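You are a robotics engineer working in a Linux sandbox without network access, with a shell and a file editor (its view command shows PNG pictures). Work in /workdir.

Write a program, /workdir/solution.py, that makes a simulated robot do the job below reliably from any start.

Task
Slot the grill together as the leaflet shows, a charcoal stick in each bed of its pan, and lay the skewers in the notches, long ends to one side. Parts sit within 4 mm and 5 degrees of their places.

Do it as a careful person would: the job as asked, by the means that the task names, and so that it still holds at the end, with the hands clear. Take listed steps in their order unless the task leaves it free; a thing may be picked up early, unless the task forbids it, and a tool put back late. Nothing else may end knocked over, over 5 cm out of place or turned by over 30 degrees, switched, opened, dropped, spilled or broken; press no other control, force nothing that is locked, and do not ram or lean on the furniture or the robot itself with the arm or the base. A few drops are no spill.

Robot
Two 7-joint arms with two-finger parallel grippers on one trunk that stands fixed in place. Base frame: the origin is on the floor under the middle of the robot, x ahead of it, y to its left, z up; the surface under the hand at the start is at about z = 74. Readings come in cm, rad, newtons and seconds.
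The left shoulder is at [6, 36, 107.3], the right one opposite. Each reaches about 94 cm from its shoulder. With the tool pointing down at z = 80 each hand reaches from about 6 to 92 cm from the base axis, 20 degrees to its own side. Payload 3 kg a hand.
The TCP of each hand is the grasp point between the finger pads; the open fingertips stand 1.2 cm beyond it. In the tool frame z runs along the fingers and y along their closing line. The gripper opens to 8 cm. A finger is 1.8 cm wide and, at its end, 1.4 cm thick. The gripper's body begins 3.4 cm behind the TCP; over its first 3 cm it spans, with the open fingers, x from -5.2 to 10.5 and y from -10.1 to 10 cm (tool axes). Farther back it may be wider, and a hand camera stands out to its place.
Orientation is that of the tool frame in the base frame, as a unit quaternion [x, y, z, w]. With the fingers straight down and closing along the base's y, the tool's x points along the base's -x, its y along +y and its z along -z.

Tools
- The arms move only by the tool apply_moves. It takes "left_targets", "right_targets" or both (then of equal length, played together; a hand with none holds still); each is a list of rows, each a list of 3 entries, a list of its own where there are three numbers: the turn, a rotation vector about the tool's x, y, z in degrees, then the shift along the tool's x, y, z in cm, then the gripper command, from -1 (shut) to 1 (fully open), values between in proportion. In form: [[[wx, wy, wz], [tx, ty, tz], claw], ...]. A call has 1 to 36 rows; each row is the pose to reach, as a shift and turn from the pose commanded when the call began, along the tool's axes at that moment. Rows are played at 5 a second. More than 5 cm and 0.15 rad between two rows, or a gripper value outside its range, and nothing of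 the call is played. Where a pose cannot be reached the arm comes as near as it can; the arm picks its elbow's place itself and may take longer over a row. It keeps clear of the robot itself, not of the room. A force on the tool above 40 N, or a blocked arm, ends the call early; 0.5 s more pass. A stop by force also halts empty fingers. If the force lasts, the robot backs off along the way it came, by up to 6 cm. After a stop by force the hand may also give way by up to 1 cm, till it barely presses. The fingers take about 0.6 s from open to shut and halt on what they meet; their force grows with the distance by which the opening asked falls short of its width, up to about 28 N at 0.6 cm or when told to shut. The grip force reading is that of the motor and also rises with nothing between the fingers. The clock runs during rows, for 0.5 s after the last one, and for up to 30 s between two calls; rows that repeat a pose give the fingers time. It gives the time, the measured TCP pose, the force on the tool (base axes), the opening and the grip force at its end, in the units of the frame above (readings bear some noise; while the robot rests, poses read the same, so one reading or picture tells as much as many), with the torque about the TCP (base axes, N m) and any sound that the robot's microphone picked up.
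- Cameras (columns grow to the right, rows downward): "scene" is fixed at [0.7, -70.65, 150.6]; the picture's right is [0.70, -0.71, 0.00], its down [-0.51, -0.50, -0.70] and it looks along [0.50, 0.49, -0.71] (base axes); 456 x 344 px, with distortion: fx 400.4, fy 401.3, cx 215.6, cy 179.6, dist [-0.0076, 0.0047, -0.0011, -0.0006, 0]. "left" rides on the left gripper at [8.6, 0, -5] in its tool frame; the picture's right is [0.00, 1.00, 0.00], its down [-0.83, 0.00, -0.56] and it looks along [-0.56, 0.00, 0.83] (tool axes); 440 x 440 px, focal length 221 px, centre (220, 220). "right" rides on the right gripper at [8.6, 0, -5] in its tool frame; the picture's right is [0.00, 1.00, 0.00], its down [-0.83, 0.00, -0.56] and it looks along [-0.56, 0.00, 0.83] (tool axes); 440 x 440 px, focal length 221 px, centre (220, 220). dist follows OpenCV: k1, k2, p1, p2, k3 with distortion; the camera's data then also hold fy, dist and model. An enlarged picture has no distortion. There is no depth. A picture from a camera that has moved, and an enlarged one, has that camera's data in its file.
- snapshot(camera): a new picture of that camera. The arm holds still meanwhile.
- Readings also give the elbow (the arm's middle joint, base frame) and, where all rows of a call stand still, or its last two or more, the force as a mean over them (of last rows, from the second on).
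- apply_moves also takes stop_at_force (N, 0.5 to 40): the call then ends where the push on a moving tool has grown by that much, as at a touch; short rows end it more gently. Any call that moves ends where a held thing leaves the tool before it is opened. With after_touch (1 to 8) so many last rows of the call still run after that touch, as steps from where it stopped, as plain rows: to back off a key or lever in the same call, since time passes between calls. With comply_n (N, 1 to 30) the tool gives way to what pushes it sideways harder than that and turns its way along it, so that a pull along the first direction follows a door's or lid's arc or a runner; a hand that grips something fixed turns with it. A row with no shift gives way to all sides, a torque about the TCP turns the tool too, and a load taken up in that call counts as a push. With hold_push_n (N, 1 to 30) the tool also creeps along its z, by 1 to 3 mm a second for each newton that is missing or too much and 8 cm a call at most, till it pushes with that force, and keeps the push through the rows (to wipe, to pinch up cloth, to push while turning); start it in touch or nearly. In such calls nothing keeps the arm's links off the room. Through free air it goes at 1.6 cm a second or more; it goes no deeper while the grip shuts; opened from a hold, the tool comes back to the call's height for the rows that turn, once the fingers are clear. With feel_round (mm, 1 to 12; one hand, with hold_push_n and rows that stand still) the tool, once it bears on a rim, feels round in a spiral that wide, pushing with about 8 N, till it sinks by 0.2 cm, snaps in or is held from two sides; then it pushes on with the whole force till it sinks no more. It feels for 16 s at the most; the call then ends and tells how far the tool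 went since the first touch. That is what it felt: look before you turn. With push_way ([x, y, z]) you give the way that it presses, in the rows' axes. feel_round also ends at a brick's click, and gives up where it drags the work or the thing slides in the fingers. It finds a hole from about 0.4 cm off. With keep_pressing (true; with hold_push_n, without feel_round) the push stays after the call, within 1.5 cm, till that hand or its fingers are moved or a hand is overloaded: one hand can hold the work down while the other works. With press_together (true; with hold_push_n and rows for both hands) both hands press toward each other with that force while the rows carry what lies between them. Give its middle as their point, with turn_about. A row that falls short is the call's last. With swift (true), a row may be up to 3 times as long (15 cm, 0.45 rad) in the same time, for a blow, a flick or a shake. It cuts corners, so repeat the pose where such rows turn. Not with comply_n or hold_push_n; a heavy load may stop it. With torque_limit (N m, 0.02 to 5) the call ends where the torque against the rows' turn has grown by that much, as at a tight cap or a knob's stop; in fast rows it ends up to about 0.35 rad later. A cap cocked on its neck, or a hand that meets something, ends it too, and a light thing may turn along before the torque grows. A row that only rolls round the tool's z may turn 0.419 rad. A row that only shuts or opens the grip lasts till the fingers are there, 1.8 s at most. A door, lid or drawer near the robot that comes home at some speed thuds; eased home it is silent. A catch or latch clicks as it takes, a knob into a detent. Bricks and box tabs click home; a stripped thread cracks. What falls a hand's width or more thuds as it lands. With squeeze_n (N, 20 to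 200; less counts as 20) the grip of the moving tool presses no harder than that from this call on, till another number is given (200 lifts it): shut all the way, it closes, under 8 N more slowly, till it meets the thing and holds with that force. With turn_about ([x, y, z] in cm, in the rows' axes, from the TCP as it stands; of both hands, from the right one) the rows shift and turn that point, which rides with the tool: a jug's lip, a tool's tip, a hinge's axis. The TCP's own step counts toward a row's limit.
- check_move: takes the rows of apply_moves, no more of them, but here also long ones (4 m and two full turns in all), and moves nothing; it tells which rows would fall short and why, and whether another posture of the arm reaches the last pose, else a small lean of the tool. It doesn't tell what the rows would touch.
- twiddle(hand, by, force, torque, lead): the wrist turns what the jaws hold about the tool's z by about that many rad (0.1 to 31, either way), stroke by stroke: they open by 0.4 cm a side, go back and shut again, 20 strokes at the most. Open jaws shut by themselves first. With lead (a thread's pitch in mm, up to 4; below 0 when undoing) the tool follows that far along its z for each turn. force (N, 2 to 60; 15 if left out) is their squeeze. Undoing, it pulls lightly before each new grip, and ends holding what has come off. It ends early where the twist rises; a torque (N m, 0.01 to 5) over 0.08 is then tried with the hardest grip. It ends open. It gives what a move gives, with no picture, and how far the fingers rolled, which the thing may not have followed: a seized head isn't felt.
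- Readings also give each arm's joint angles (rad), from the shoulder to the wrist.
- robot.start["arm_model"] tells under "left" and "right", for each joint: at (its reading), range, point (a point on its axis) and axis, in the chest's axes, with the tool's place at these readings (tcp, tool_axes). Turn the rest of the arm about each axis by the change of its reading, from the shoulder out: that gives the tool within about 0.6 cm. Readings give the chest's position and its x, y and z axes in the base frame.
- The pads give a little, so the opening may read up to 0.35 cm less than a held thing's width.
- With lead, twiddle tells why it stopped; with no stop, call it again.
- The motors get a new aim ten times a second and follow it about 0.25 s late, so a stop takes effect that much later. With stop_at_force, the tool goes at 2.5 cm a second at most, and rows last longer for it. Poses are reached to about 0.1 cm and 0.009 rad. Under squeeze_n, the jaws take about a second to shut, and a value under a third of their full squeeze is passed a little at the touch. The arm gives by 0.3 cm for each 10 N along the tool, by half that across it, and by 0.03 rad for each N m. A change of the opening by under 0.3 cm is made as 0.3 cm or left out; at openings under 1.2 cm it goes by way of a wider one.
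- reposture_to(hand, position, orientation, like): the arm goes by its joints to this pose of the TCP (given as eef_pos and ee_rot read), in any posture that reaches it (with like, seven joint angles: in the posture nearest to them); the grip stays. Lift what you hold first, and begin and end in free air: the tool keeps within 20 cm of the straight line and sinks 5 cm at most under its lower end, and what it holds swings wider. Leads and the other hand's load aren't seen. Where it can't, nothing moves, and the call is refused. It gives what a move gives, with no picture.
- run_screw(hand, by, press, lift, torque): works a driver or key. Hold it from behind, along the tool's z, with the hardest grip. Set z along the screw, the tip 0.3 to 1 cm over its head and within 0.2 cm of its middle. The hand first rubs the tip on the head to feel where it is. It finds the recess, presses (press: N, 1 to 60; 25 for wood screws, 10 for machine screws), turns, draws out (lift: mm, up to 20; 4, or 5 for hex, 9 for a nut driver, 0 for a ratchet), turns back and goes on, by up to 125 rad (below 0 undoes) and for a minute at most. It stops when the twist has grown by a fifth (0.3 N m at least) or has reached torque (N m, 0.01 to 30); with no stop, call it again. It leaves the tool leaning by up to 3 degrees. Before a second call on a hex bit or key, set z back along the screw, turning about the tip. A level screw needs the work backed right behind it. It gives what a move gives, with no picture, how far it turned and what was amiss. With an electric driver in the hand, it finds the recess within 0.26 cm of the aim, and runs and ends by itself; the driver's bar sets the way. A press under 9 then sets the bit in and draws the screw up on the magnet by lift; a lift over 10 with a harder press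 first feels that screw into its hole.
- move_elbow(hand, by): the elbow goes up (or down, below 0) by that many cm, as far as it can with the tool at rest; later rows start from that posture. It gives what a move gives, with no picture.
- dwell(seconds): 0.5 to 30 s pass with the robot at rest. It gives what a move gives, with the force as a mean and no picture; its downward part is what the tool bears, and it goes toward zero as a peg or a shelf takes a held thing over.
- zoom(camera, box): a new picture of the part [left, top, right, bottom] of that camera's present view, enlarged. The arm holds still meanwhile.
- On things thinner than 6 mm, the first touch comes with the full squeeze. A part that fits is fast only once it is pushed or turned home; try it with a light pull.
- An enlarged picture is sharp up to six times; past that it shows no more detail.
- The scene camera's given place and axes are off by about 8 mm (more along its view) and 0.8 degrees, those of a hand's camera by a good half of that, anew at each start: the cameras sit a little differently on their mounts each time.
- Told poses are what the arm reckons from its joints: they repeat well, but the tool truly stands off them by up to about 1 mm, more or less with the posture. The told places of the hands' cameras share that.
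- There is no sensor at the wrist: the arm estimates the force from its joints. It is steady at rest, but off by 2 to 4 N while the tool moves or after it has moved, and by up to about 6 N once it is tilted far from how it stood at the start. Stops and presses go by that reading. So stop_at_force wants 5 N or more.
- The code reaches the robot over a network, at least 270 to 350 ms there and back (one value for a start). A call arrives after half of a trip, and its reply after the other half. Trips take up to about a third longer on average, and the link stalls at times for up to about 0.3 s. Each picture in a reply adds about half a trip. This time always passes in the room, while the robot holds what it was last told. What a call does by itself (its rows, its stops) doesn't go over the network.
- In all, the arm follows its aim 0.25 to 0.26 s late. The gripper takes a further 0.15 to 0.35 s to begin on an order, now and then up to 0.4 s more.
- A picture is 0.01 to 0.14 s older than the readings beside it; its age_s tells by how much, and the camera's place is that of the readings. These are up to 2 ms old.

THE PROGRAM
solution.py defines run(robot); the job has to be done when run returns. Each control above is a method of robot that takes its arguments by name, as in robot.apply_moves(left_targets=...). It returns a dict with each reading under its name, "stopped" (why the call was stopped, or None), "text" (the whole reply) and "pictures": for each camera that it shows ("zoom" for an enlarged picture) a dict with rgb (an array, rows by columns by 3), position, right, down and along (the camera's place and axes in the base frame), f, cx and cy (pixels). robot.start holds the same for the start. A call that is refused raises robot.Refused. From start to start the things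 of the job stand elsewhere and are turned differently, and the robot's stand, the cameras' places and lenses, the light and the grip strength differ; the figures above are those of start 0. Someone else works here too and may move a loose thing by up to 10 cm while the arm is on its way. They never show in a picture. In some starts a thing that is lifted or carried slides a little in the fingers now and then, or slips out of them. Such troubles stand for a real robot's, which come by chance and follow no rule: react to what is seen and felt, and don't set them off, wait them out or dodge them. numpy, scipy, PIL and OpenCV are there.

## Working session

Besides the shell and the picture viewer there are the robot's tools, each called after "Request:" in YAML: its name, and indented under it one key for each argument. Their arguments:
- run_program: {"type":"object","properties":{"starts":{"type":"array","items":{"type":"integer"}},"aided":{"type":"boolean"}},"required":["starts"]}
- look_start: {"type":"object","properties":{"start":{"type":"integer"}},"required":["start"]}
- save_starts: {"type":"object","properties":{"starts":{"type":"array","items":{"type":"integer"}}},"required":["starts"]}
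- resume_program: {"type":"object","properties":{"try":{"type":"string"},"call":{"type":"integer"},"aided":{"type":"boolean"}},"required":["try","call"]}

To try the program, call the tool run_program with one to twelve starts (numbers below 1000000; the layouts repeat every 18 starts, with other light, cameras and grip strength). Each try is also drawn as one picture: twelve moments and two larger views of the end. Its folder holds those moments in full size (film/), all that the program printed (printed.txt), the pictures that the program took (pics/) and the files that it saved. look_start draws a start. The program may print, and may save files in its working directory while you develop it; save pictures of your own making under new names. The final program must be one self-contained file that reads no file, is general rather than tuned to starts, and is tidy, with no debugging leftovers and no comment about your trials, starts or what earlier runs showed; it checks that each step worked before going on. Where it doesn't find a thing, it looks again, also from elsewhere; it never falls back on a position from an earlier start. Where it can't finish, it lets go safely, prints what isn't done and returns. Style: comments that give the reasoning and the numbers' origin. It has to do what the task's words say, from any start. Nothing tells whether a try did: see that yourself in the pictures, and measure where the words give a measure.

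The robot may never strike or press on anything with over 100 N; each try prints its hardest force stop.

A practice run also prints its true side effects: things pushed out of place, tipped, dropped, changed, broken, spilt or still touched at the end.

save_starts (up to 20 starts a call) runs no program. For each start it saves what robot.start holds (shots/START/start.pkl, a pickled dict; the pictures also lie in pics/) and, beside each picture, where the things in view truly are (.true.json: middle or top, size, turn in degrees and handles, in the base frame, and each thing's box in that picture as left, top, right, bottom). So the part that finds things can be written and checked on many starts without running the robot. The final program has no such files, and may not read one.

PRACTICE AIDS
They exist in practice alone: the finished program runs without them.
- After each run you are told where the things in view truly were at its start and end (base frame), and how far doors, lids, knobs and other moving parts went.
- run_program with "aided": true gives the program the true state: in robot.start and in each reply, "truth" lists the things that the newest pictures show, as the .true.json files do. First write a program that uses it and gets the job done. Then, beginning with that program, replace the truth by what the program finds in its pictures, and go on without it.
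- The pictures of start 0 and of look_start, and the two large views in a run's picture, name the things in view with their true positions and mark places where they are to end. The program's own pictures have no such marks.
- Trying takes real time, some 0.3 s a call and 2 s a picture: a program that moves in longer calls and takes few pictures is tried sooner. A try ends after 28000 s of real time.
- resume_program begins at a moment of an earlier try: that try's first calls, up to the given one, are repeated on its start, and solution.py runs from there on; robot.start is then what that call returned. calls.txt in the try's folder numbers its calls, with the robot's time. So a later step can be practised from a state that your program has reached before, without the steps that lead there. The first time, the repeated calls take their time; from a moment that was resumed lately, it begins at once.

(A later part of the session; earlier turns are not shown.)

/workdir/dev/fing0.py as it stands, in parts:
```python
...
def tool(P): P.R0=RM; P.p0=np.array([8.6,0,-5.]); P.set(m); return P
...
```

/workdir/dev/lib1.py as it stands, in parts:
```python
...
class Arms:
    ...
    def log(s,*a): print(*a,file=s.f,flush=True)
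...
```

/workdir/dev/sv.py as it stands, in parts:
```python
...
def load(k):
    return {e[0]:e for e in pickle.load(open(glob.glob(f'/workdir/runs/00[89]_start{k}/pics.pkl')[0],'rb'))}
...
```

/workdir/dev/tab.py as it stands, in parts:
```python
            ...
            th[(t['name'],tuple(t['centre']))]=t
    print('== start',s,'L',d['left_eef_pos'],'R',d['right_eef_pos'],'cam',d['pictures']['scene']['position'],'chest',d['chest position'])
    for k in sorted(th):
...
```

View /workdir/pics/a.png

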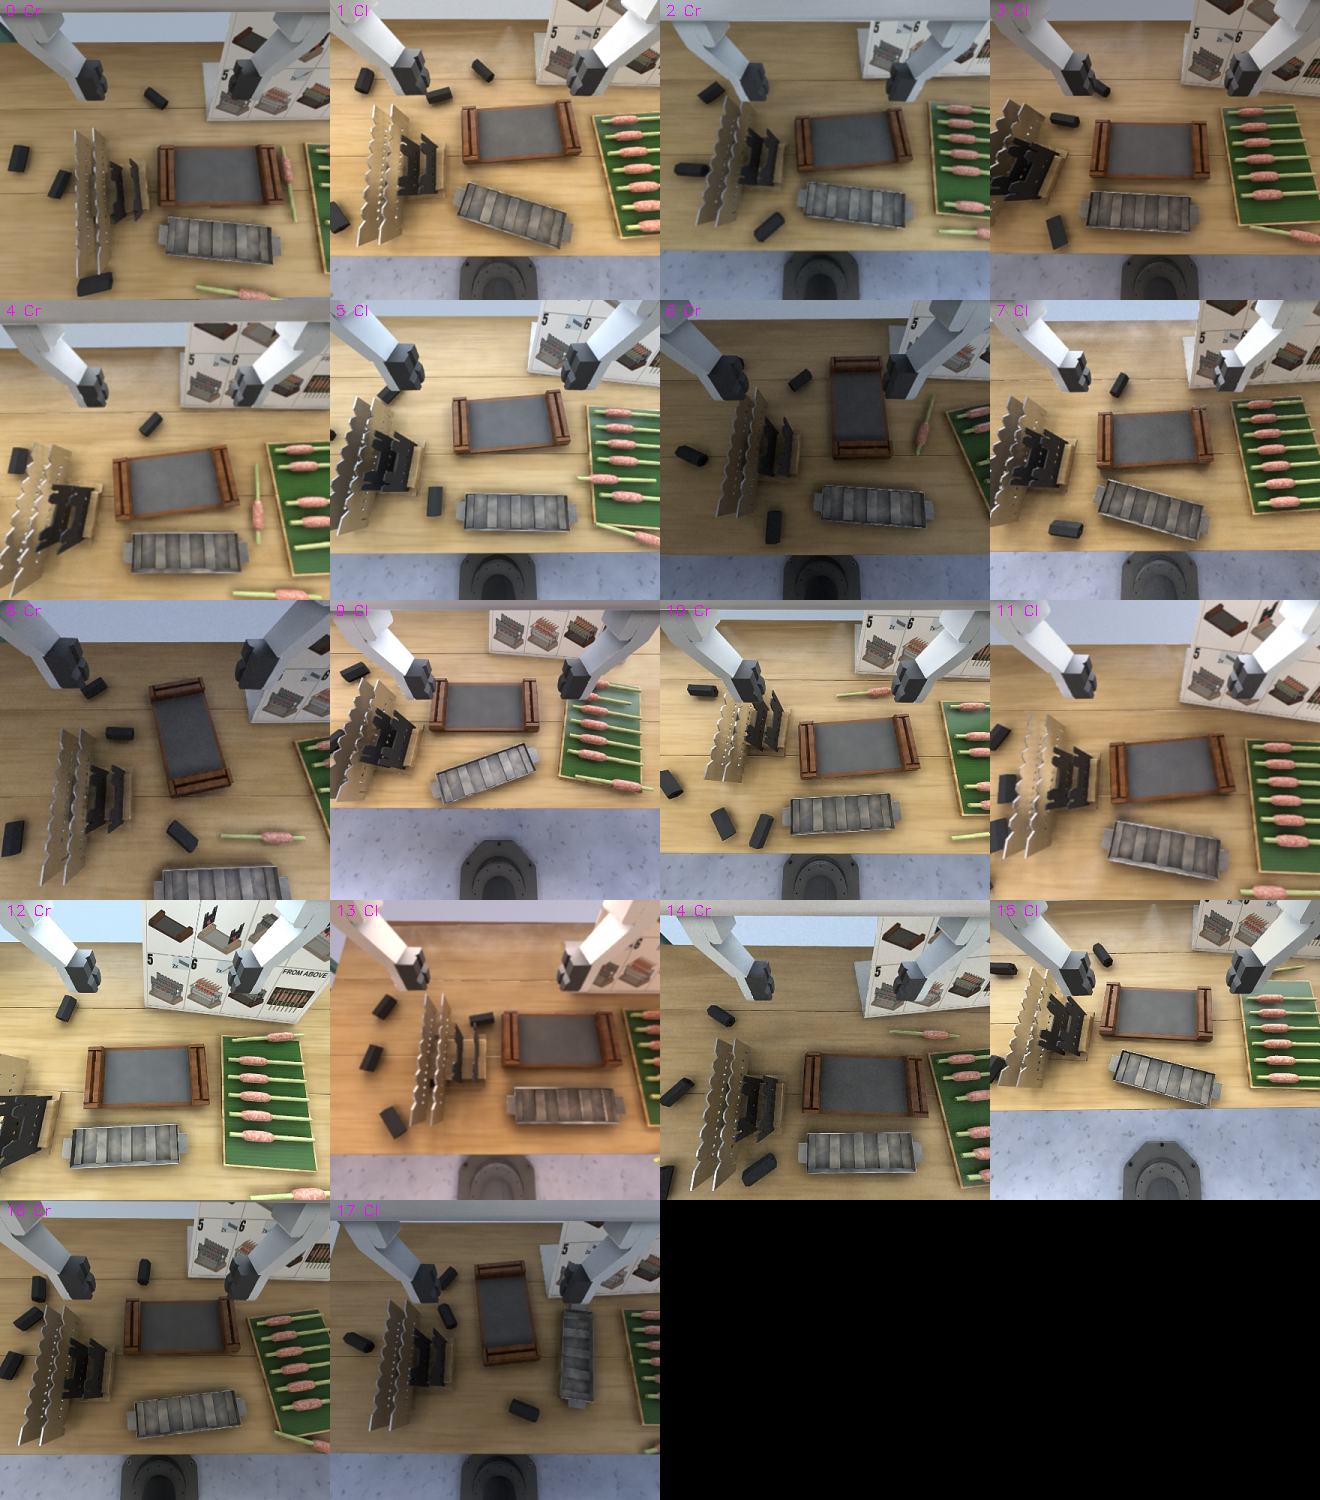

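```bash
mkdir -p /workdir/src; cd /workdir; cat > src/a_geom.py <<'E'
"""Builds the skewer grill of the leaflet: end plates, pan, charcoal, side plates, skewers.

Lengths are in cm and poses are 4x4 matrices in the base frame. The parts' sizes were measured
in calibrated close-ups of the hand cameras; the robot's figures come from its description.
"""
import itertools

import cv2
import numpy as np
from numpy.linalg import inv, norm
from scipy.ndimage import gaussian_filter1d
from scipy.spatial.transform import Rotation

TABLE = 74.0
UP = np.array([0.0, 0.0, 1.0])


class Trouble(Exception):
    """A step did not work out."""


# ---------------------------------------------------------------- geometry

def shift(x=0.0, y=0.0, z=0.0):
    pose = np.eye(4)
    pose[:3, 3] = x, y, z
    return pose


def turn(x=0.0, y=0.0, z=0.0):
    """The pose of a rotation vector given in degrees."""
    pose = np.eye(4)
    pose[:3, :3] = Rotation.from_rotvec([x, y, z], degrees=True).as_matrix()
    return pose


def steps_to_poses(steps):
    """Poses of steps (x, y, z, then a rotation vector in degrees), one or many."""
    steps = np.asarray(steps, float)
    poses = np.zeros(steps.shape[:-1] + (4, 4))
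    poses[..., :3, :3] = Rotation.from_rotvec(steps[..., 3:], degrees=True).as_matrix()
    poses[..., :3, 3] = steps[..., :3]
    poses[..., 3, 3] = 1
    return poses


def step_between(start, end):
    """The step, in the axes of start, that leads to end."""
    change = inv(start) @ end
    return np.r_[change[:3, 3], Rotation.from_matrix(change[:3, :3]).as_rotvec(degrees=True)]


def carry(pose, points):
    """Points of a frame (or of many frames), as the outer frame has them."""
    return points @ np.swapaxes(pose[..., :3, :3], -1, -2) + pose[..., None, :3, 3]


def unit(vectors):
    return vectors / np.maximum(norm(vectors, axis=-1, keepdims=True), 1e-9)


def heading(vector):
    return np.degrees(np.arctan2(vector[1], vector[0]))


def lattice(xs, ys, zs):
    return np.array(list(itertools.product(*map(np.atleast_1d, (xs, ys, zs)))), float)


def box(x, y, z, pose=np.eye(4)):
    """A one-box solid. Each span is (low, high), or a half size about zero.

    A solid is an array of boxes, each the matrix that maps the cube of +-1 onto it, so that
    pose @ solid moves it.
    """
    spans = np.array([span if np.ndim(span) else (-span, span) for span in (x, y, z)], float)
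    return (pose @ shift(*spans.mean(1)) @ np.diag([*np.ptp(spans, axis=1) / 2, 1]))[None]


def join(solids):
    return np.concatenate([np.zeros((0, 4, 4)), *solids])


def clearance(first, second):
    """The gap between two solids by separating axes: never more than the true one."""
    apart = first[:, None, :3, 3] - second[None, :, :3, 3]
    radius = [norm(solid[:, :3, :3], axis=(1, 2)) for solid in (first, second)]
    i, j = np.nonzero(norm(apart, axis=2) < radius[0][:, None] + radius[1] + 5)
    if not len(i):
        return 5.0
    a, b = first[i, :3, :3].swapaxes(1, 2), second[j, :3, :3].swapaxes(1, 2)
    sides = np.concatenate([a, b], 1)
    axes = unit(np.concatenate([sides, np.cross(a[:, :, None], b[:, None]).reshape(-1, 9, 3)], 1))
    gaps = abs(axes @ apart[i, j, :, None])[..., 0] - abs(axes @ sides.swapaxes(1, 2)).sum(2)
    return min(5.0, np.where(norm(axes, axis=2) > 0.5, gaps, -np.inf).max(1).min())


def hidden(points, eye, solid):
    """Which points have a box of the solid between them and the eye."""
    into = inv(solid)
    start = carry(into, points)
    way = carry(into, eye[None]) - start
    way[abs(way) < 1e-9] = 1e-9
    # The boxes are shrunk by 0.6 mm, so that they do not hide their own edges.
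    size = np.maximum(1 - 0.06 / norm(solid[:, :3, :3], axis=1), 0.2)[:, None]
    low, high = (-size - start) / way, (size - start) / way
    enter, leave = np.minimum(low, high).max(2), np.maximum(low, high).min(2)
    return (np.maximum(enter, 0) < np.minimum(leave, 1)).any(0)


def edge(start, end, faces=(UP, UP), crease=True, spacing=0.3):
    """Samples of an edge: point, direction, the normals of its two faces, and whether it shows
    when both of these face the camera (on black things only the outline does)."""
    start, end = np.array(start, float), np.array(end, float)
    count = max(1, round(norm(end - start) / spacing))
    points = start + ((np.arange(count) + 0.5) / count)[:, None] * (end - start)
    rest = np.r_[unit(end - start), faces[0], faces[1], crease]
    return np.hstack([points, np.tile(rest, (count, 1))])


def carry_edges(pose, edges):
    moved = edges.copy()
    moved[:, :12] = (edges[:, :12].reshape(-1, 4, 3) @ pose[:3, :3].T).reshape(-1, 12)
    moved[:, :3] += pose[:3, 3]
    return moved


def prism(outline, low, high, pose, crease=False, spacing=0.3):
    """The edges of an anticlockwise outline in the xy plane of pose, drawn out along its z."""
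    corners = np.c_[outline, np.zeros(len(outline))]
    following = np.roll(corners, -1, 0)
    normals = unit(np.cross(following - corners, UP))
    edges = []
    for k, (a, b) in enumerate(zip(corners, following)):
        edges += [edge(a + z * UP, b + z * UP, (normals[k], side * UP), crease, spacing)
                  for z, side in ((low, -1), (high, 1))]
        if np.cross(normals[k - 1], normals[k])[2] > 0:
            edges.append(edge(a + low * UP, a + high * UP, normals[[k - 1, k]], crease, spacing))
    return carry_edges(pose, np.vstack(edges))
E
cat > src/c_view.py <<'E'


# ---------------------------------------------------------------- pictures

class View:
    """A picture with the pose of its camera (x right, y down, z along the view)."""

    def __init__(self, picture, camera, hand=join([]), table_colour=None):
        self.rgb = np.asarray(picture["rgb"], np.float32)
        self.focal = picture["f"]
        self.centre = np.array([picture["cx"], picture["cy"]]) - 0.5
        self.size = np.array(self.rgb.shape[1::-1])
        self.camera = camera
        self.hand = hand
        self.table_colour = table_colour
        # The root evens out the grain and brings up edges in dark places.
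        self.tones = np.sqrt(self.rgb * 255)

    @property
    def eye(self):
        return self.camera[:3, 3]

    def project(self, points):
        local = (points - self.eye) @ self.camera[:3, :3]
        return local[..., :2] / np.maximum(local[..., 2:], 0.01) * self.focal + self.centre

    def frames(self, pixels, margin=0):
        return ((pixels >= margin) & (pixels <= self.size - 1 - margin)).all(-1)

    def at_height(self, pixels, height):
        rays = np.c_[(pixels - self.centre) / self.focal, np.ones(len(pixels))]
        rays = rays @ self.camera[:3, :3].T
        return self.eye + rays * (height - self.eye[2]) / np.minimum(rays[:, 2:], -0.01)

    def visible_edges(self, pose, edges, solid, most=500):
        """Those edge samples of a thing at pose that this view shows past the solid."""
        placed = carry_edges(pose, edges)
        sight = unit(self.eye - placed[:, :3])
        facing = (placed[:, 6:12].reshape(-1, 2, 3) * sight[:, None]).sum(2) > 0
        shown = np.where(placed[:, 12] > 0, facing.any(1), facing.sum(1) == 1)
        shown &= abs((sight * placed[:, 3:6]).sum(1)) < 0.97
        shown &= self.frames(self.project(placed[:, :3]), 5)
        shown[shown] = ~hidden(placed[shown, :3], self.eye, join([solid, self.hand]))
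        chosen = np.flatnonzero(shown)
        return edges[chosen[np.linspace(0, len(chosen) - 1, min(most, len(chosen))).astype(int)]]

    def contrast_across(self, pose, edges, reach):
        """For each edge sample: the contrast at half-pixel offsets across its picture, out to
        reach, and how many pixels it moves that way for each unit of a step of the pose."""
        def pixels_at(step):
            return self.project(carry(pose @ steps_to_poses(step), edges[:, :3]))

        pixels = pixels_at(np.zeros(6))
        along = unit(self.project(carry(pose, edges[:, :3] + 0.01 * edges[:, 3:6])) - pixels)
        across = along[:, ::-1] * [-1, 1]
        rates = ((pixels_at(0.01 * np.eye(6)) - pixels) * across).sum(2).T / 0.01
        offsets = np.arange(-2 * reach - 6, 2 * reach + 7) / 2
        line = pixels[:, None] + offsets[:, None] * across[:, None]
        tones = sum(cv2.remap(self.tones, (line + k * along[:, None]).astype(np.float32), None,
                              cv2.INTER_LINEAR, borderMode=cv2.BORDER_REPLICATE)
                    for k in (-2, -1, 0, 1, 2)) / 5
        slope = gaussian_filter1d(tones, 1.6, axis=1, order=1)[:, 6:-6]
        return 2 * norm(slope, axis=2), rates


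def best_step(contrast, rates, spread, prior, rng):
    """The step that puts most edge samples on contrast, by a search from blurred to sharp."""
    merit = contrast / (contrast + 6)
    middle, rows = contrast.shape[1] // 2, np.arange(len(rates))
    steps = np.vstack([np.zeros(6), rng.normal(size=(3000, 6)) * spread])
    for blur in (6, 4, 2.5, 1.5, 1, 0.6):
        blurred = gaussian_filter1d(merit, 2 * blur, axis=1)
        columns = np.clip(np.rint(2 * steps @ rates.T).astype(int) + middle, 0, 2 * middle)
        score = blurred[rows, columns].mean(1) - 0.001 * prior(steps)
        best = steps[np.argsort(-score)[:100]]
        scatter = inv(rates.T @ rates / len(rates) / (0.35 * blur) ** 2 + np.diag(4 / spread ** 2))
        jitter = rng.normal(size=(1400, 6)) @ np.linalg.cholesky(scatter).T
        steps = np.vstack([best, np.repeat(best, 14, 0) + jitter])
    return best[0]


def nearest_peaks(contrast):
    """The offset in pixels of each row's likeliest peak, and whether it has one."""
    middle = contrast.shape[1] // 2
    before, here, after = contrast[:, :-2], contrast[:, 1:-1], contrast[:, 2:]
    offsets = np.arange(1 - middle, middle) / 2
    merit = ((here >= before) & (here > after)) * np.sqrt(here) * np.exp(-offsets ** 2 / 6)
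    at = np.arange(len(contrast)), merit.argmax(1)
    bend = np.minimum(before[at] - 2 * here[at] + after[at], -1e-6)
    # A contrast of 3 is about twice what the grain of a plain surface gives.
    found = (merit[at] > 0) & (here[at] > 3)
    return (offsets[at[1]] + 0.25 * (before[at] - after[at]) / bend) * found, found


def fit_edges(pose, spread, sights):
    """Fits a model to pictures. spread is the doubt about pose, as a step in its own axes;
    sights(pose) gives the views with the edge samples that each shows.

    Returns the pose and the share of the samples that lie on an edge of the picture.
    """
    first, spread, rng = pose, np.maximum(spread, 1e-3), np.random.default_rng(0)

    def measure(reach):
        parts = [view.contrast_across(pose, edges, reach) for view, edges in seen if len(edges)]
        return [np.vstack(column) for column in zip(*parts)]

    for scale in (1, 0.4, 0, 0, 0):
        seen = sights(pose)
        if sum(len(edges) for _, edges in seen) < 12:
            return first, 0.0
        gone = step_between(first, pose)
        contrast, rates = measure(4)
        if scale:
            reach = np.clip(3 * scale * np.percentile(norm(rates * spread, axis=1), 90), 6, 80)
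            step = best_step(*measure(int(reach)), scale * spread,
                             lambda steps: (((gone + steps) / spread) ** 2).sum(1), rng)
        else:
            offsets, found = nearest_peaks(contrast)
            step = np.zeros(6)
            for _ in range(6):
                # Cauchy weights; neighbouring samples share their errors, hence the 0.2.
                weights = 0.2 * found / (0.5 + (offsets - rates @ step) ** 2)
                normal = rates.T @ (rates * weights[:, None]) + np.diag(spread ** -2.0)
                step = np.linalg.solve(normal, rates.T @ (weights * offsets) - gone / spread ** 2)
        pose = pose @ steps_to_poses(step)
    return pose, np.mean(found & (abs(offsets - rates @ step) < 1))


# The hand camera as the robot's description gives it, in the tool frame.
CAMERA_MOUNT = shift(8.6, 0, -5) @ turn(y=-34.2) @ turn(z=90)
# Edges of a finger that this camera sees (x, y outward from the pad's face, z), and the palm's.
FINGER_EDGES = [
    ((1.09, 0.06, -0.574), (1.113, 0.672, -0.591)), ((1.036, 0.807, -0.45), (1.033, 0.811, 0.8)),
    ((0.776, 0.108, 1.122), (0.891, 0.718, 1.047)), ((1.024, 1.295, -0.45), (1.012, 1.295, 0.749)),
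    ((-0.628, 0.076, -0.567), (-0.618, 0.578, -0.585)),
    ((1.047, 1.466, -0.661), (1.172, 2.246, -2.024)),
    ((-0.709, 0.717, -0.669), (-0.781, 1.186, -1.476)),
    ((1.186, 2.35, -2.254), (1.166, 2.357, -3.003))]
PALM_EDGE = (1.645, -5, -3.377), (1.645, 5, -3.377)


def true_mount(pictures):
    """Where a hand camera sits in the tool frame, from (picture, opening) pairs of the fingers."""
    seen = []
    for picture, opening in pictures:
        lines = [(np.array(line) + [0, opening / 2, 0]) * [1, side, 1]
                 for line in FINGER_EDGES for side in (1, -1)]
        edges = np.vstack([edge(*line, spacing=norm(line[1] - line[0]) / 8) for line in lines]
                          + [edge(*PALM_EDGE, spacing=0.25)])
        seen.append((View(picture, np.eye(4)), carry_edges(inv(CAMERA_MOUNT), edges)))

    def sights(pose):
        return [(view, edges[view.frames(view.project(carry(pose, edges[:, :3])), 5)])
                for view, edges in seen]

    # The description has the mounts off by a good half of 8 mm and 0.8 degrees.
    error, support = fit_edges(np.eye(4), [0.35] * 3 + [0.35] * 3, sights)
    return CAMERA_MOUNT @ inv(error), support
E
cat > dev/core.py <<'E'
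import glob,pickle,json,sys,os,time
for _f in sorted(glob.glob('/workdir/src/[a-z]_*.py')): exec(compile(open(_f).read(),_f,'exec'))
from PIL import Image
np.set_printoptions(precision=2,suppress=True,linewidth=170)
def loadsv(k):
    return {e[0]:e for e in pickle.load(open(glob.glob(f'/workdir/runs/00[89]_start{k}/pics.pkl')[0],'rb'))}
def told(P):
    T=np.eye(4); u,_,vt=np.linalg.svd(np.array([P['right'],P['down'],P['along']]).T); T[:3,:3]=u@vt; T[:3,3]=P['position']; return T
E
python - <<'E'
exec(open('/workdir/dev/core.py').read())
print(CAMERA_MOUNT)
M={}
for k in range(18):
    L=loadsv(k)
    for h in 'lr':
        t=time.time()
        m,s=true_mount([(L['f8a'+h][2],8),(L['f8b'+h][2],8),(L['f0'+h][2],0)])
        m2,s2=true_mount([(L['A'+h][2],8),(L['C'+h][2],8),(L['B'+h][2],0),(L['D'+h][2],8)])
        M[k,h]=m
        e=L['A'+h]; T=np.eye(4); T[:3,3]=e[3][0]; T[:3,:3]=e[3][1]
        print(k,h,step_between(CAMERA_MOUNT,m),round(s,2),'|',step_between(m,m2),round(s2,2),'| told',step_between(CAMERA_MOUNT,inv(T)@told(e[2])))
print(time.time()-t)
pickle.dump(M,open('/workdir/dev/mounts.pkl','wb'))
E
```

```text
[[ 0.   -0.83 -0.56  8.6 ]
 [ 1.    0.    0.    0.  ]
 [ 0.   -0.56  0.83 -5.  ]
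 [ 0.    0.    0.    1.  ]]
0 l [ 0.63 -0.44 -0.24 -0.06  0.24 -0.08] 0.92 | [ 0.01 -0.04 -0.01 -0.14 -0.03  0.03] 0.93 | told [-0.05  0.01  0.    0.04  0.05 -0.04]
0 r [ 0.23  0.11 -0.52  0.36 -0.15  0.28] 0.89 | [-0.   -0.03 -0.01 -0.13  0.03  0.  ] 0.92 | told [-0.16  0.03 -0.12  0.14  0.1   0.11]
1 l [ 0.19  0.11  0.62 -0.12 -0.02 -0.18] 0.93 | [ 0.    0.01 -0.01  0.11 -0.01  0.01] 0.97 | told [0.01 0.08 0.01 0.17 0.1  0.23]
1 r [-0.15 -0.09  0.59 -0.3   0.11 -0.13] 0.97 | [ 0.1   0.86 -1.05 -0.08 -0.11  0.05] 0.36 | told [ 0.03  0.06 -0.13  0.1   0.1   0.19]
2 l [ 0.17  0.42 -0.57 -0.11  0.28  0.12] 0.23 | [ 0.44 -0.01 -0.04  0.11  0.   -0.1 ] 0.28 | told [0.   0.07 0.   0.12 0.18 0.16]
2 r [ 0.13 -0.04 -0.99 -0.02  0.08 -0.07] 0.83 | [ 0.01  0.04 -0.02  0.24 -0.04  0.01] 0.87 | told [ 0.12  0.06  0.03 -0.    0.23  0.06]
3 l [ 0.24 -0.06  0.03 -0.21  0.26 -0.3 ] 0.94 | [ 0.02 -0.01  0.   -0.01 -0.09  0.01] 0.96 | told [ 0.    0.03 -0.12  0.27  0.06  0.01]
3 r [-0.32 -0.01 -0.06 -0.1   0.08 -0.12] 0.86 | [ 0.01 -0.04 -0.01 -0.14 -0.05  0.05] 0.84 | told [-0.07 -0.03 -0.1   0.06  0.12  0.12]
4 l [-0.14  0.48  0.43  0.04 -0.15  0.41] 0.91 | [-0.   -0.04  0.02 -0.21 -0.02 -0.02] 0.93 | told [-0.05  0.01 -0.02 -0.02  0.17  0.1 ]
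4 r [ 0.18  0.45 -0.5   0.03  0.52  0.1 ] 0.87 | [ 0.05 -0.   -0.01  0.05 -0.27  0.01] 0.86 | told [-0.07  0.   -0.1  -0.21  0.08  0.1 ]
5 l [-0.1  -0.1   0.58  0.35 -0.05  0.13] 0.97 | [ 0.51  0.77 -1.23 -0.22  0.11 -0.11] 0.25 | told [-0.03  0.02 -0.01  0.04 -0.01  0.03]
5 r [-0.46 -0.08  0.33  0.04 -0.1   0.3 ] 0.97 | [-0.01 -0.   -0.02  0.05  0.03 -0.04] 0.98 | told [ 0.    0.11 -0.09 -0.09 -0.07  0.03]
6 l [ 0.22  0.3  -0.45 -0.19  0.02 -0.32] 0.92 | [ 0.    0.01 -0.01  0.09 -0.01  0.  ] 0.96 | told [-0.04  0.02 -0.05  0.12  0.16  0.01]
6 r [-0.55  0.29  0.39  0.01  0.06  0.4 ] 0.95 | [ 0.    0.   -0.    0.03  0.    0.01] 0.96 | told [-0.08  0.01 -0.06 -0.17  0.04 -0.08]
7 l [-0.21 -0.47 -0.47 -0.11  0.22  0.19] 0.97 | [ 0.01 -0.   -0.01  0.05 -0.06  0.  ] 0.96 | told [-0.01  0.   -0.04  0.25  0.01  0.18]
7 r [ 0.05 -0.09  0.64  0.47 -0.05  0.04] 0.93 | [ 0.14  0.67 -1.19 -0.73  0.03  0.38] 0.33 | told [-0.04 -0.01 -0.05  0.13  0.22  0.13]
8 l [ 0.12  0.36 -0.47 -0.11  0.06  0.2 ] 0.97 | [ 0.   -0.02 -0.02 -0.07 -0.02 -0.01] 0.97 | told [-0.05  0.03 -0.04  0.14  0.16 -0.01]
8 r [ 0.06  0.83 -0.01 -0.    0.04 -0.14] 0.25 | [-0.15 -0.31 -1.41  0.02  0.05  0.07] 0.28 | told [-0.08  0.09 -0.08  0.09  0.14  0.02]
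9 l [ 0.14 -0.01 -0.52 -0.01 -0.02  0.16] 0.95 | [ 0.   -0.   -0.   -0.02 -0.01  0.02] 0.97 | told [ 0.01  0.05 -0.07  0.2  -0.06 -0.1 ]
9 r [-0.31  0.54  0.45  0.06  0.06  0.1 ] 0.89 | [ 0.   -0.02 -0.02 -0.05 -0.    0.02] 0.93 | told [-0.02 -0.11 -0.09 -0.   -0.08  0.03]
10 l [ 0.07  0.12  0.43 -0.19  0.11 -0.11] 0.94 | [-0.01 -0.03  0.   -0.16  0.02 -0.  ] 0.93 | told [-0.    0.15 -0.04  0.14  0.06 -0.05]
10 r [ 0.22  0.29 -0.17  0.11 -0.08 -0.1 ] 0.95 | [-0.01 -0.02  0.01 -0.1   0.07  0.  ] 0.94 | told [ 0.02  0.08 -0.09  0.01  0.02 -0.03]
11 l [ 0.46  0.19  0.19  0.06 -0.13  0.01] 0.91 | [ 0.    0.    0.    0.03 -0.03  0.03] 0.92 | told [ 0.03  0.06 -0.05  0.47 -0.06 -0.13]
11 r [-0.12 -0.17  0.21  0.32  0.1  -0.33] 0.9 | [ 0.05  0.01 -0.03  0.17 -0.21  0.09] 0.89 | told [-0.02 -0.05 -0.1  -0.13 -0.03  0.03]
12 l [-0.28 -0.01 -0.09 -0.33  0.3   0.16] 0.94 | [ 0.    0.    0.    0.04 -0.02  0.02] 0.96 | told [-0.09  0.02  0.07  0.07  0.02  0.01]
12 r [-0.14 -0.18 -0.1   0.34  0.34 -0.4 ] 0.92 | [ 0.02 -0.03  0.   -0.16 -0.04  0.06] 0.95 | told [-0.02  0.11 -0.09 -0.1   0.1   0.1 ]
13 l [-0.03 -0.4  -0.06 -0.24 -0.36 -0.09] 0.93 | [-0.03  0.03 -0.03  0.28  0.18  0.01] 0.93 | told [-0.03  0.03 -0.   -0.    0.09  0.07]
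13 r [-0.05  0.02  0.03  0.45 -0.39 -0.04] 0.92 | [ 0.   -0.   -0.    0.03 -0.01 -0.01] 0.96 | told [ 0.08  0.12 -0.1   0.08 -0.04  0.06]
14 l [ 0.24 -0.33 -1.   -0.14  0.38 -0.53] 0.96 | [ 0.02  0.    0.    0.   -0.08  0.04] 0.98 | told [ 0.   -0.05  0.01  0.2   0.31 -0.08]
14 r [ 0.59 -0.06 -0.77 -0.24 -0.14 -0.16] 0.95 | [-0.01  0.01 -0.    0.09  0.06 -0.05] 0.95 | told [ 0.02 -0.1  -0.13  0.02  0.23  0.02]
15 l [ 0.31 -0.11  0.28 -0.47  0.38  0.57] 0.98 | [ 0.    0.01 -0.02  0.12 -0.03 -0.02] 0.97 | told [ 0.04  0.14  0.06  0.22  0.15 -0.01]
15 r [ 0.16  0.08 -0.99 -0.03 -0.31 -0.45] 0.91 | [-0.01 -0.02 -0.01 -0.03  0.07 -0.02] 0.9 | told [ 0.08  0.04 -0.01  0.01  0.34  0.07]
16 l [ 0.4   0.09  0.39  0.11 -0.48  0.22] 0.94 | [-0.01 -0.01  0.01 -0.05  0.08 -0.  ] 0.94 | told [-0.04 -0.04 -0.08 -0.04  0.16 -0.08]
16 r [-0.21  0.24  0.04  0.34 -0.46 -0.04] 0.96 | [-0.01  0.01 -0.    0.05  0.07 -0.03] 0.94 | told [-0.07  0.01 -0.1  -0.07  0.05 -0.04]
17 l [ 0.31  0.15 -0.79  0.01  0.15 -0.2 ] 0.93 | [ 0.   -0.   -0.01  0.01 -0.01  0.  ] 0.95 | told [-0.01  0.09  0.02  0.08  0.04  0.13]
17 r [-0.32  0.23 -0.09  0.25 -0.29  0.31] 0.85 | [-0.02 -0.03  0.   -0.19  0.07 -0.05] 0.84 | told [ 0.02  0.09 -0.13  0.1   0.1  -0.01]
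0.4556920528411865
```

```bash
cd /workdir; cat > /tmp/t.py <<'E'
exec(open('/workdir/dev/core.py').read())
D=[]
for k in range(18):
    L=loadsv(k)
    for h in 'lr':
        D.append([(L['f8a'+h][2],8),(L['f8b'+h][2],8),(L['f0'+h][2],0)]); D.append([(L['A'+h][2],8),(L['C'+h][2],8),(L['B'+h][2],0),(L['D'+h][2],8)])
def mk(mode,blurs,pw,keep,jit):
    def best_step(contrast, rates, spread, prior, rng):
        merit = contrast / (contrast + 6)
        middle, rows = contrast.shape[1] // 2, np.arange(len(rates))
        steps = np.vstack([np.zeros(6), rng.normal(size=(3000, 6)) * spread])
        for blur in blurs:
            if blur>middle/8 and blur>3: continue
            if mode==0: blurred = gaussian_filter1d(merit, 2 * blur, axis=1)
            elif mode==1: blurred = np.sqrt(gaussian_filter1d(merit**2, 2 * blur, axis=1))
            elif mode==2: blurred = gaussian_filter1d(merit**4, 2 * blur, axis=1)**.25
            columns = np.clip(np.rint(2 * steps @ rates.T).astype(int) + middle, 0, 2 * middle)
            score = blurred[rows, columns].mean(1) - pw * prior(steps)
            best = steps[np.argsort(-score)[:keep]]
            scatter = inv(rates.T @ rates / len(rates) / (jit * blur) ** 2 + np.diag(4 / spread ** 2))
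            r=1500//keep
            jitter = rng.normal(size=(keep*r, 6)) @ np.linalg.cholesky(scatter).T
            steps = np.vstack([best, np.repeat(best, r, 0) + jitter])
        return best[0]
    return best_step
src=open('/workdir/src/c_view.py').read().replace('[0.35] * 3 + [0.35] * 3','[0.35,0.35,0.55]+[0.3]*3')
exec(src)
for cfg in [(0,(6,4,2.5,1.5,1,.6),.001,100,.35),(1,(6,4,2.5,1.5,1,.6),.001,100,.35),(2,(6,4,2.5,1.5,1,.6),.001,100,.35),(2,(12,8,6,4,2.5,1.5,1,.6),.001,100,.35),(1,(12,8,6,4,2.5,1.5,1,.6),.001,300,.35)]:
    best_step=mk(*cfg); t=time.time()
    s=np.array([true_mount(d)[1] for d in D]); print(cfg,(s<.7).sum(),np.flatnonzero(s<.7),round((time.time()-t)/72,2))
E
python /tmp/t.py
```

```text
(0, (6, 4, 2.5, 1.5, 1, 0.6), 0.001, 100, 0.35) 5 [ 7  9 21 31 35] 0.23
(1, (6, 4, 2.5, 1.5, 1, 0.6), 0.001, 100, 0.35) 4 [ 7  9 31 35] 0.21
(2, (6, 4, 2.5, 1.5, 1, 0.6), 0.001, 100, 0.35) 5 [ 5  7  9 31 35] 0.21
(2, (12, 8, 6, 4, 2.5, 1.5, 1, 0.6), 0.001, 100, 0.35) 7 [ 5  7  9 21 31 35 47] 0.25
(1, (12, 8, 6, 4, 2.5, 1.5, 1, 0.6), 0.001, 300, 0.35) 6 [ 5  7  9 21 31 35] 0.25
```

```bash
cd /workdir; cat > /tmp/t2.py <<'E'
exec(open('/tmp/t.py').read().split('for cfg')[0])
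M=pickle.load(open('/workdir/dev/mounts.pkl','rb'))
b0=mk(1,(6,4,2.5,1.5,1,.6),.001,100,.35)
def best_step(contrast, rates, spread, prior, rng):
    s=b0(contrast, rates, spread, prior, rng)
    merit = contrast / (contrast + 6);middle, rows = contrast.shape[1] // 2, np.arange(len(rates))
    out=[]
    for blur in (6,2.5,.6):
        blurred = np.sqrt(gaussian_filter1d(merit**2, 2 * blur, axis=1))
        out.append(blurred[rows,np.clip(np.rint(2 * np.array([s,true]) @ rates.T).astype(int) + middle, 0, 2 * middle)].mean(1))
    print(middle/2,s,true,np.array(out).ravel()*100)
    return s
for i in (7,31,35):
    true=step_between(np.eye(4),inv(M[i//4,'lr'[i//2%2]])@CAMERA_MOUNT)
    print(true_mount(D[i])[1])
E
python /tmp/t2.py
```

```text
78.0 [ 0.17 -0.66  0.51  0.33 -0.25  0.11] [ 0.15  0.09 -0.59  0.3  -0.11  0.13] [38.43 34.13 41.06 40.69 45.86 52.84]
24.0 [-0.1  -0.16 -0.08 -0.18  0.26 -0.  ] [ 0.15  0.09 -0.59  0.3  -0.11  0.13] [37.65 35.9  38.27 33.39 40.54 29.75]
0.36728395061728397
78.0 [-0.06 -0.57  0.45  0.06  0.02 -0.29] [-0.05  0.09 -0.64 -0.47  0.05 -0.04] [38.24 34.   40.23 40.42 42.97 48.68]
25.0 [-0.09 -0.04  0.11 -0.08 -0.   -0.02] [-0.05  0.09 -0.64 -0.47  0.05 -0.04] [39.15 35.4  40.51 33.66 41.54 30.84]
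0.3196969696969697
78.0 [-0.67 -0.27  1.29 -0.14  0.04  0.05] [-0.05 -0.83  0.01  0.   -0.04  0.14] [37.22 32.65 39.25 32.22 41.59 31.09]
21.0 [ 0.34 -0.01  0.45  0.09 -0.18 -0.17] [-0.05 -0.83  0.01  0.   -0.04  0.14] [36.89 33.7  38.39 30.07 38.24 27.36]
0.33630952380952384
```

```bash
cd /workdir; cat > /tmp/t3.py <<'E'
exec(open('/tmp/t.py').read().split('def mk')[0])
from scipy.ndimage import grey_dilation
def mk(mode,blurs,pw,keep,jit,N=3000):
    def best_step(contrast, rates, spread, prior, rng):
        merit = contrast / (contrast + 6)
        middle, rows = contrast.shape[1] // 2, np.arange(len(rates))
        steps = np.vstack([np.zeros(6), rng.normal(size=(N, 6)) * spread])
        for blur in blurs:
            if blur>middle/8 and blur>3: continue
            g=lambda m,s: gaussian_filter1d(m,2*s,axis=1)
            if mode==0: blurred = g(merit,blur)-g(merit,3*blur)
            elif mode==1:
                w=np.arange(-int(5*blur),int(5*blur)+1)/2
                blurred = np.exp(grey_dilation(np.log(merit+1e-3),structure=(-w**2/2/blur**2)[None]))
            elif mode==2: blurred = g(merit,blur)-.6*g(merit,3*blur)
            columns = np.clip(np.rint(2 * steps @ rates.T).astype(int) + middle, 0, 2 * middle)
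            score = blurred[rows, columns].mean(1) - pw * prior(steps)
            best = steps[np.argsort(-score)[:keep]]
            scatter = inv(rates.T @ rates / len(rates) / (jit * blur) ** 2 + np.diag(4 / spread ** 2))
            r=1500//keep
            jitter = rng.normal(size=(keep*r, 6)) @ np.linalg.cholesky(scatter).T
            steps = np.vstack([best, np.repeat(best, r, 0) + jitter])
        return best[0]
    return best_step
src=open('/workdir/src/c_view.py').read()
exec(src)
for cfg in [(0,(6,4,2.5,1.5,1,.6),.001,100,.35),(1,(6,4,2.5,1.5,1,.6),.001,100,.35),(2,(6,4,2.5,1.5,1,.6),.001,100,.35),(0,(4,3,2,1.5,1,.6),.0005,150,.5,8000),(1,(4,3,2,1.5,1,.6),.0005,150,.5,8000)]:
    best_step=mk(*cfg); t=time.time()
    s=np.array([true_mount(d)[1] for d in D]); print(cfg,(s<.7).sum(),np.flatnonzero(s<.7),round((time.time()-t)/72,2))
E
python /tmp/t3.py
```

```text
(0, (6, 4, 2.5, 1.5, 1, 0.6), 0.001, 100, 0.35) 2 [ 8 34] 0.25
(1, (6, 4, 2.5, 1.5, 1, 0.6), 0.001, 100, 0.35) 2 [ 9 35] 0.17
(2, (6, 4, 2.5, 1.5, 1, 0.6), 0.001, 100, 0.35) 4 [ 8  9 34 35] 0.22
(0, (4, 3, 2, 1.5, 1, 0.6), 0.0005, 150, 0.5, 8000) 1 [34] 0.27
(1, (4, 3, 2, 1.5, 1, 0.6), 0.0005, 150, 0.5, 8000) 2 [ 9 35] 0.23
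```

```bash
cd /workdir; cat >> /tmp/t3.py <<'E'
E
cat > /tmp/t4.py <<'E'
exec(open('/tmp/t3.py').read().split('for cfg')[0])
ims=[]
for i in (8,34):
    ims.append(np.hstack([p['rgb'] for p,o in D[i]]))
Image.fromarray((255*(np.vstack(ims)/255)**.7).astype(np.uint8)).save('/workdir/pics/a.png')
best_step=mk(1,(6,4,2.5,1.5,1,.6),.001,100,.35)
for i in (8,34,9,35):
    m,s=true_mount(D[i]); print(step_between(CAMERA_MOUNT,m),s)
E
python /tmp/t4.py
```

```text
[ 0.31 -0.31  1.   -0.35  0.3   0.15] 0.8642533936651584
[-0.16  0.01  1.22  0.01 -0.09 -0.27] 0.9255813953488372
[ 0.62  0.42 -0.61  0.06  0.28  0.03] 0.2716049382716049
[ 0.11  0.25 -1.84  0.17  0.28  0.36] 0.2976190476190476
```

View /workdir/pics/a.png

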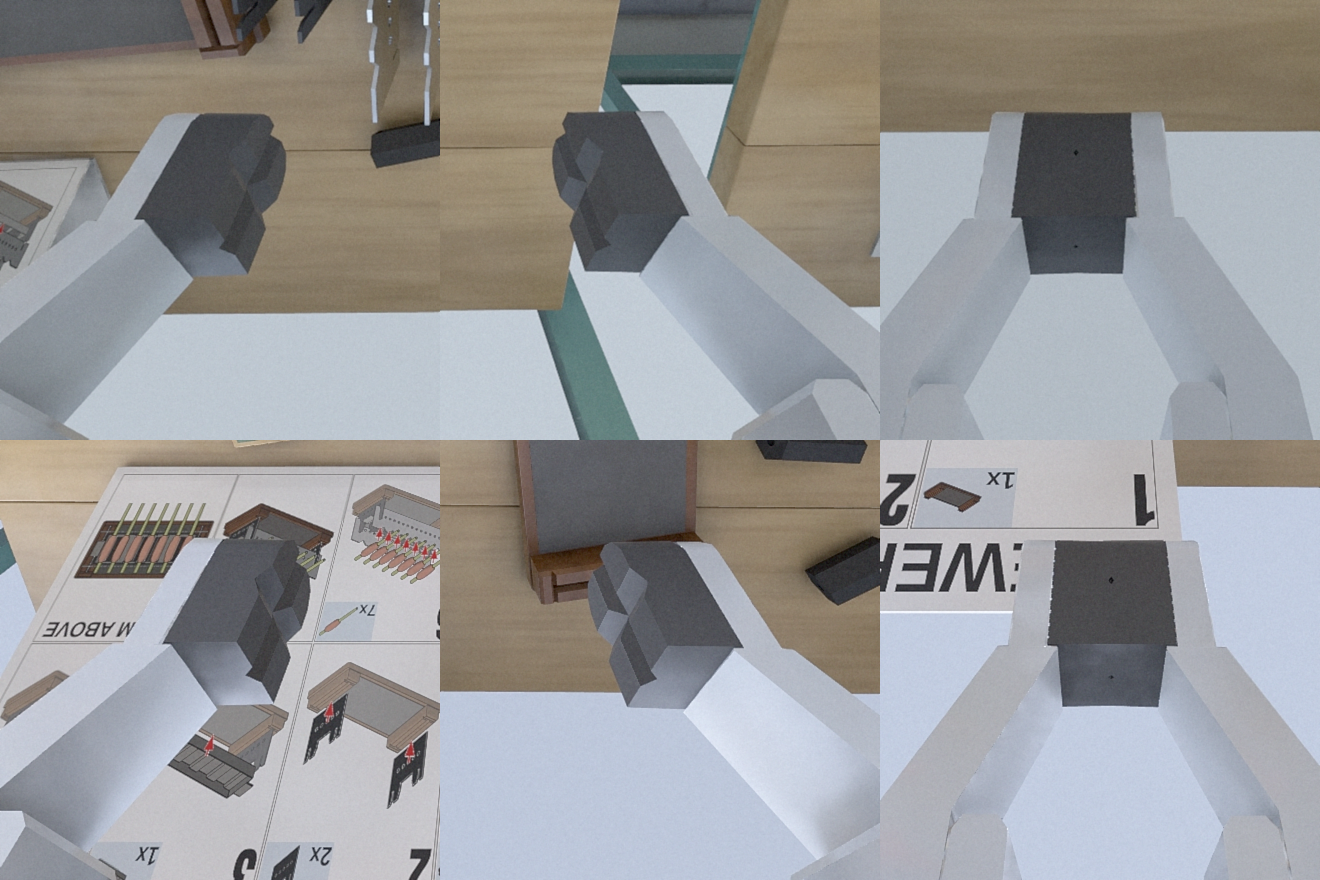

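```bash
cd /workdir; python - <<'E'
import re
s=open('src/c_view.py').read()
s=s.replace("""    merit = contrast / (contrast + 6)
""","""    merit = np.log(contrast / (contrast + 6) + 1e-3)
""").replace("""        blurred = gaussian_filter1d(merit, 2 * blur, axis=1)
""","""        # Peaks are widened, not averaged: an average would favour cluttered places.
        bell = -np.square(np.arange(-int(5 * blur), int(5 * blur) + 1) / 2 / blur) / 2
        widened = np.exp(grey_dilation(merit, structure=bell[None]))
""").replace("score = blurred[rows","score = widened[rows")
s=s.replace("""    error, support = fit_edges(np.eye(4), [0.35] * 3 + [0.35] * 3, sights)
""","""    error, support = max((fit_edges(shift(z=depth), [0.35, 0.35, 0.45, 0.3, 0.3, 0.3], sights)
                          for depth in (-0.8, 0, 0.8)), key=lambda fit: fit[1])
""").replace("degrees.\n    error","degrees, most along the view.\n    error")
open('src/c_view.py','w').write(s)
s=open('src/a_geom.py').read().replace("import gaussian_filter1d","import gaussian_filter1d, grey_dilation"); open('src/a_geom.py','w').write(s)
exec(open('/workdir/dev/core.py').read())
M={};S=[];d=[]
for k in range(18):
    L=loadsv(k)
    for h in 'lr':
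        m,s=true_mount([(L['f8a'+h][2],8),(L['f8b'+h][2],8),(L['f0'+h][2],0)])
        m2,s2=true_mount([(L['A'+h][2],8),(L['C'+h][2],8),(L['B'+h][2],0),(L['D'+h][2],8)])
        M[k,h]=m; S.append((s,s2)); d.append(step_between(m,m2))
print(np.min(S,0),np.std(d,0)*10,np.abs(d).max(0))
pickle.dump(M,open('/workdir/dev/mounts.pkl','wb'))
seen={}
for f in sorted(glob.glob('shots/*/pics/*.true.json')+glob.glob('shots/*/*.true.json')):
    j=json.load(open(f)); j=j if isinstance(j,list) else j.get('things',j)
    for t in j:
        n=t['name']
        if n not in ('grill base','grill end plate','notched side plate','charcoal pan','charcoal stick','pork skewer'): seen[f.split('/')[1],n]={a:b for a,b in t.items() if a not in('box','name')}
for k,v in seen.items(): print(k,v)
print(t)
E
```

```text
[0.84 0.84] [0.14 0.21 0.15 1.33 0.73 0.31] [0.05 0.06 0.07 0.51 0.28 0.09]
{'name': 'pork skewer', 'centre': [77.7, -26.3, 76.1], 'size': [2.2, 18.7, 2.2], 'yaw': -12.0, 'tilt': 0, 'foot_top_z': [75.0, 77.2], 'box': [246, 222, 280, 279]}
```

```bash
cd /workdir; cat >> dev/core.py <<'E'
def svviews(k,tags=('A','B','C','D'),hs='lr'):
    M=pickle.load(open('/workdir/dev/mounts.pkl','rb')); L=loadsv(k); V={}
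    for h in hs:
        for t in tags:
            P=L[t+h][2]; tool=told(P)@inv(CAMERA_MOUNT)
            V[t+h]=View(P,tool@M[k,h],tool@hand_solid(0 if t=='B' else 8)[:7] if 'hand_solid' in globals() else join([]))
    return V
def ortho(v,T,xr,yr,res,step=1,gamma=.7):
    xs=np.arange(xr[0],xr[1],res); ys=np.arange(yr[1],yr[0],-res)
    X=np.stack([*np.meshgrid(xs,ys),np.zeros((len(ys),len(xs)))],-1)
    uv=v.project(carry(T,X.reshape(-1,3))).reshape(len(ys),len(xs),2).astype(np.float32)
    im=cv2.remap(v.rgb,uv,None,cv2.INTER_CUBIC)
    im=(255*(np.clip(im,0,255)/255.)**gamma).astype(np.uint8); ov=im.copy()
    if step:
        gx=np.arange(np.ceil(xr[0]/step)*step,xr[1],step); gy=np.arange(np.ceil(yr[0]/step)*step,yr[1],step)
        for x in gx: u=int(round((x-xr[0])/res)); cv2.line(ov,(u,0),(u,im.shape[0]),(0,255,255),1)
        for y in gy: w=int(round((yr[1]-y)/res)); cv2.line(ov,(0,w),(im.shape[1],w),(0,255,255),1)
        im=cv2.addWeighted(im,.75,ov,.25,0)
        for x in gx: cv2.putText(im,'%g'%round(x,2),(int(round((x-xr[0])/res))+2,12),0,.35,(255,0,255),1)
        for y in gy: cv2.putText(im,'%g'%round(y,2),(2,int(round((yr[1]-y)/res))-2),0,.35,(255,0,255),1)
    return im
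def truth(k):
    out=[]
    for l in open('/workdir/dev/tab.txt').read().split('== start ')[k+1].split('\n')[1:]:
        import re
        m=re.match(r'\s+([a-z ]+) (\[.*?\]) (\[.*?\]) (\S+) (\S+)',l)
        if m: out.append((m[1],np.array(eval(m[2])),float(m[4])))
    return out
def save(ims,cols,f='/workdir/pics/a.png'):
    h=max(i.shape[0] for i in ims); w=max(i.shape[1] for i in ims); W=np.zeros((h*((len(ims)+cols-1)//cols),w*cols,3),np.uint8)
    for k,i in enumerate(ims): W[h*(k//cols):h*(k//cols)+i.shape[0],w*(k%cols):w*(k%cols)+i.shape[1]]=i
    Image.fromarray(W).save(f)
E
python - <<'E'
exec(open('/workdir/dev/core.py').read())
V=svviews(10); T=shift(68.45,16.2,76.5)@turn(z=-4)
ims=[ortho(V[t],T,(-11,11),(-11,11),.05,2) for t in ('Al','Bl','Cl')]
T=shift(62.1,-45.5,75)
ims+=[ortho(V['Ar'],T,(-19,3),(-11,11),.05,2),ortho(V['Br'],T,(-5,17),(-11,11),.05,2)]
V=svviews(12); ims.append(ortho(V['Ar'],shift(50.5,-26.5,76.1)@turn(z=-3),(-11,11),(-11,11),.05,2))
save(ims,3)
E
```

```text
(no output)
```

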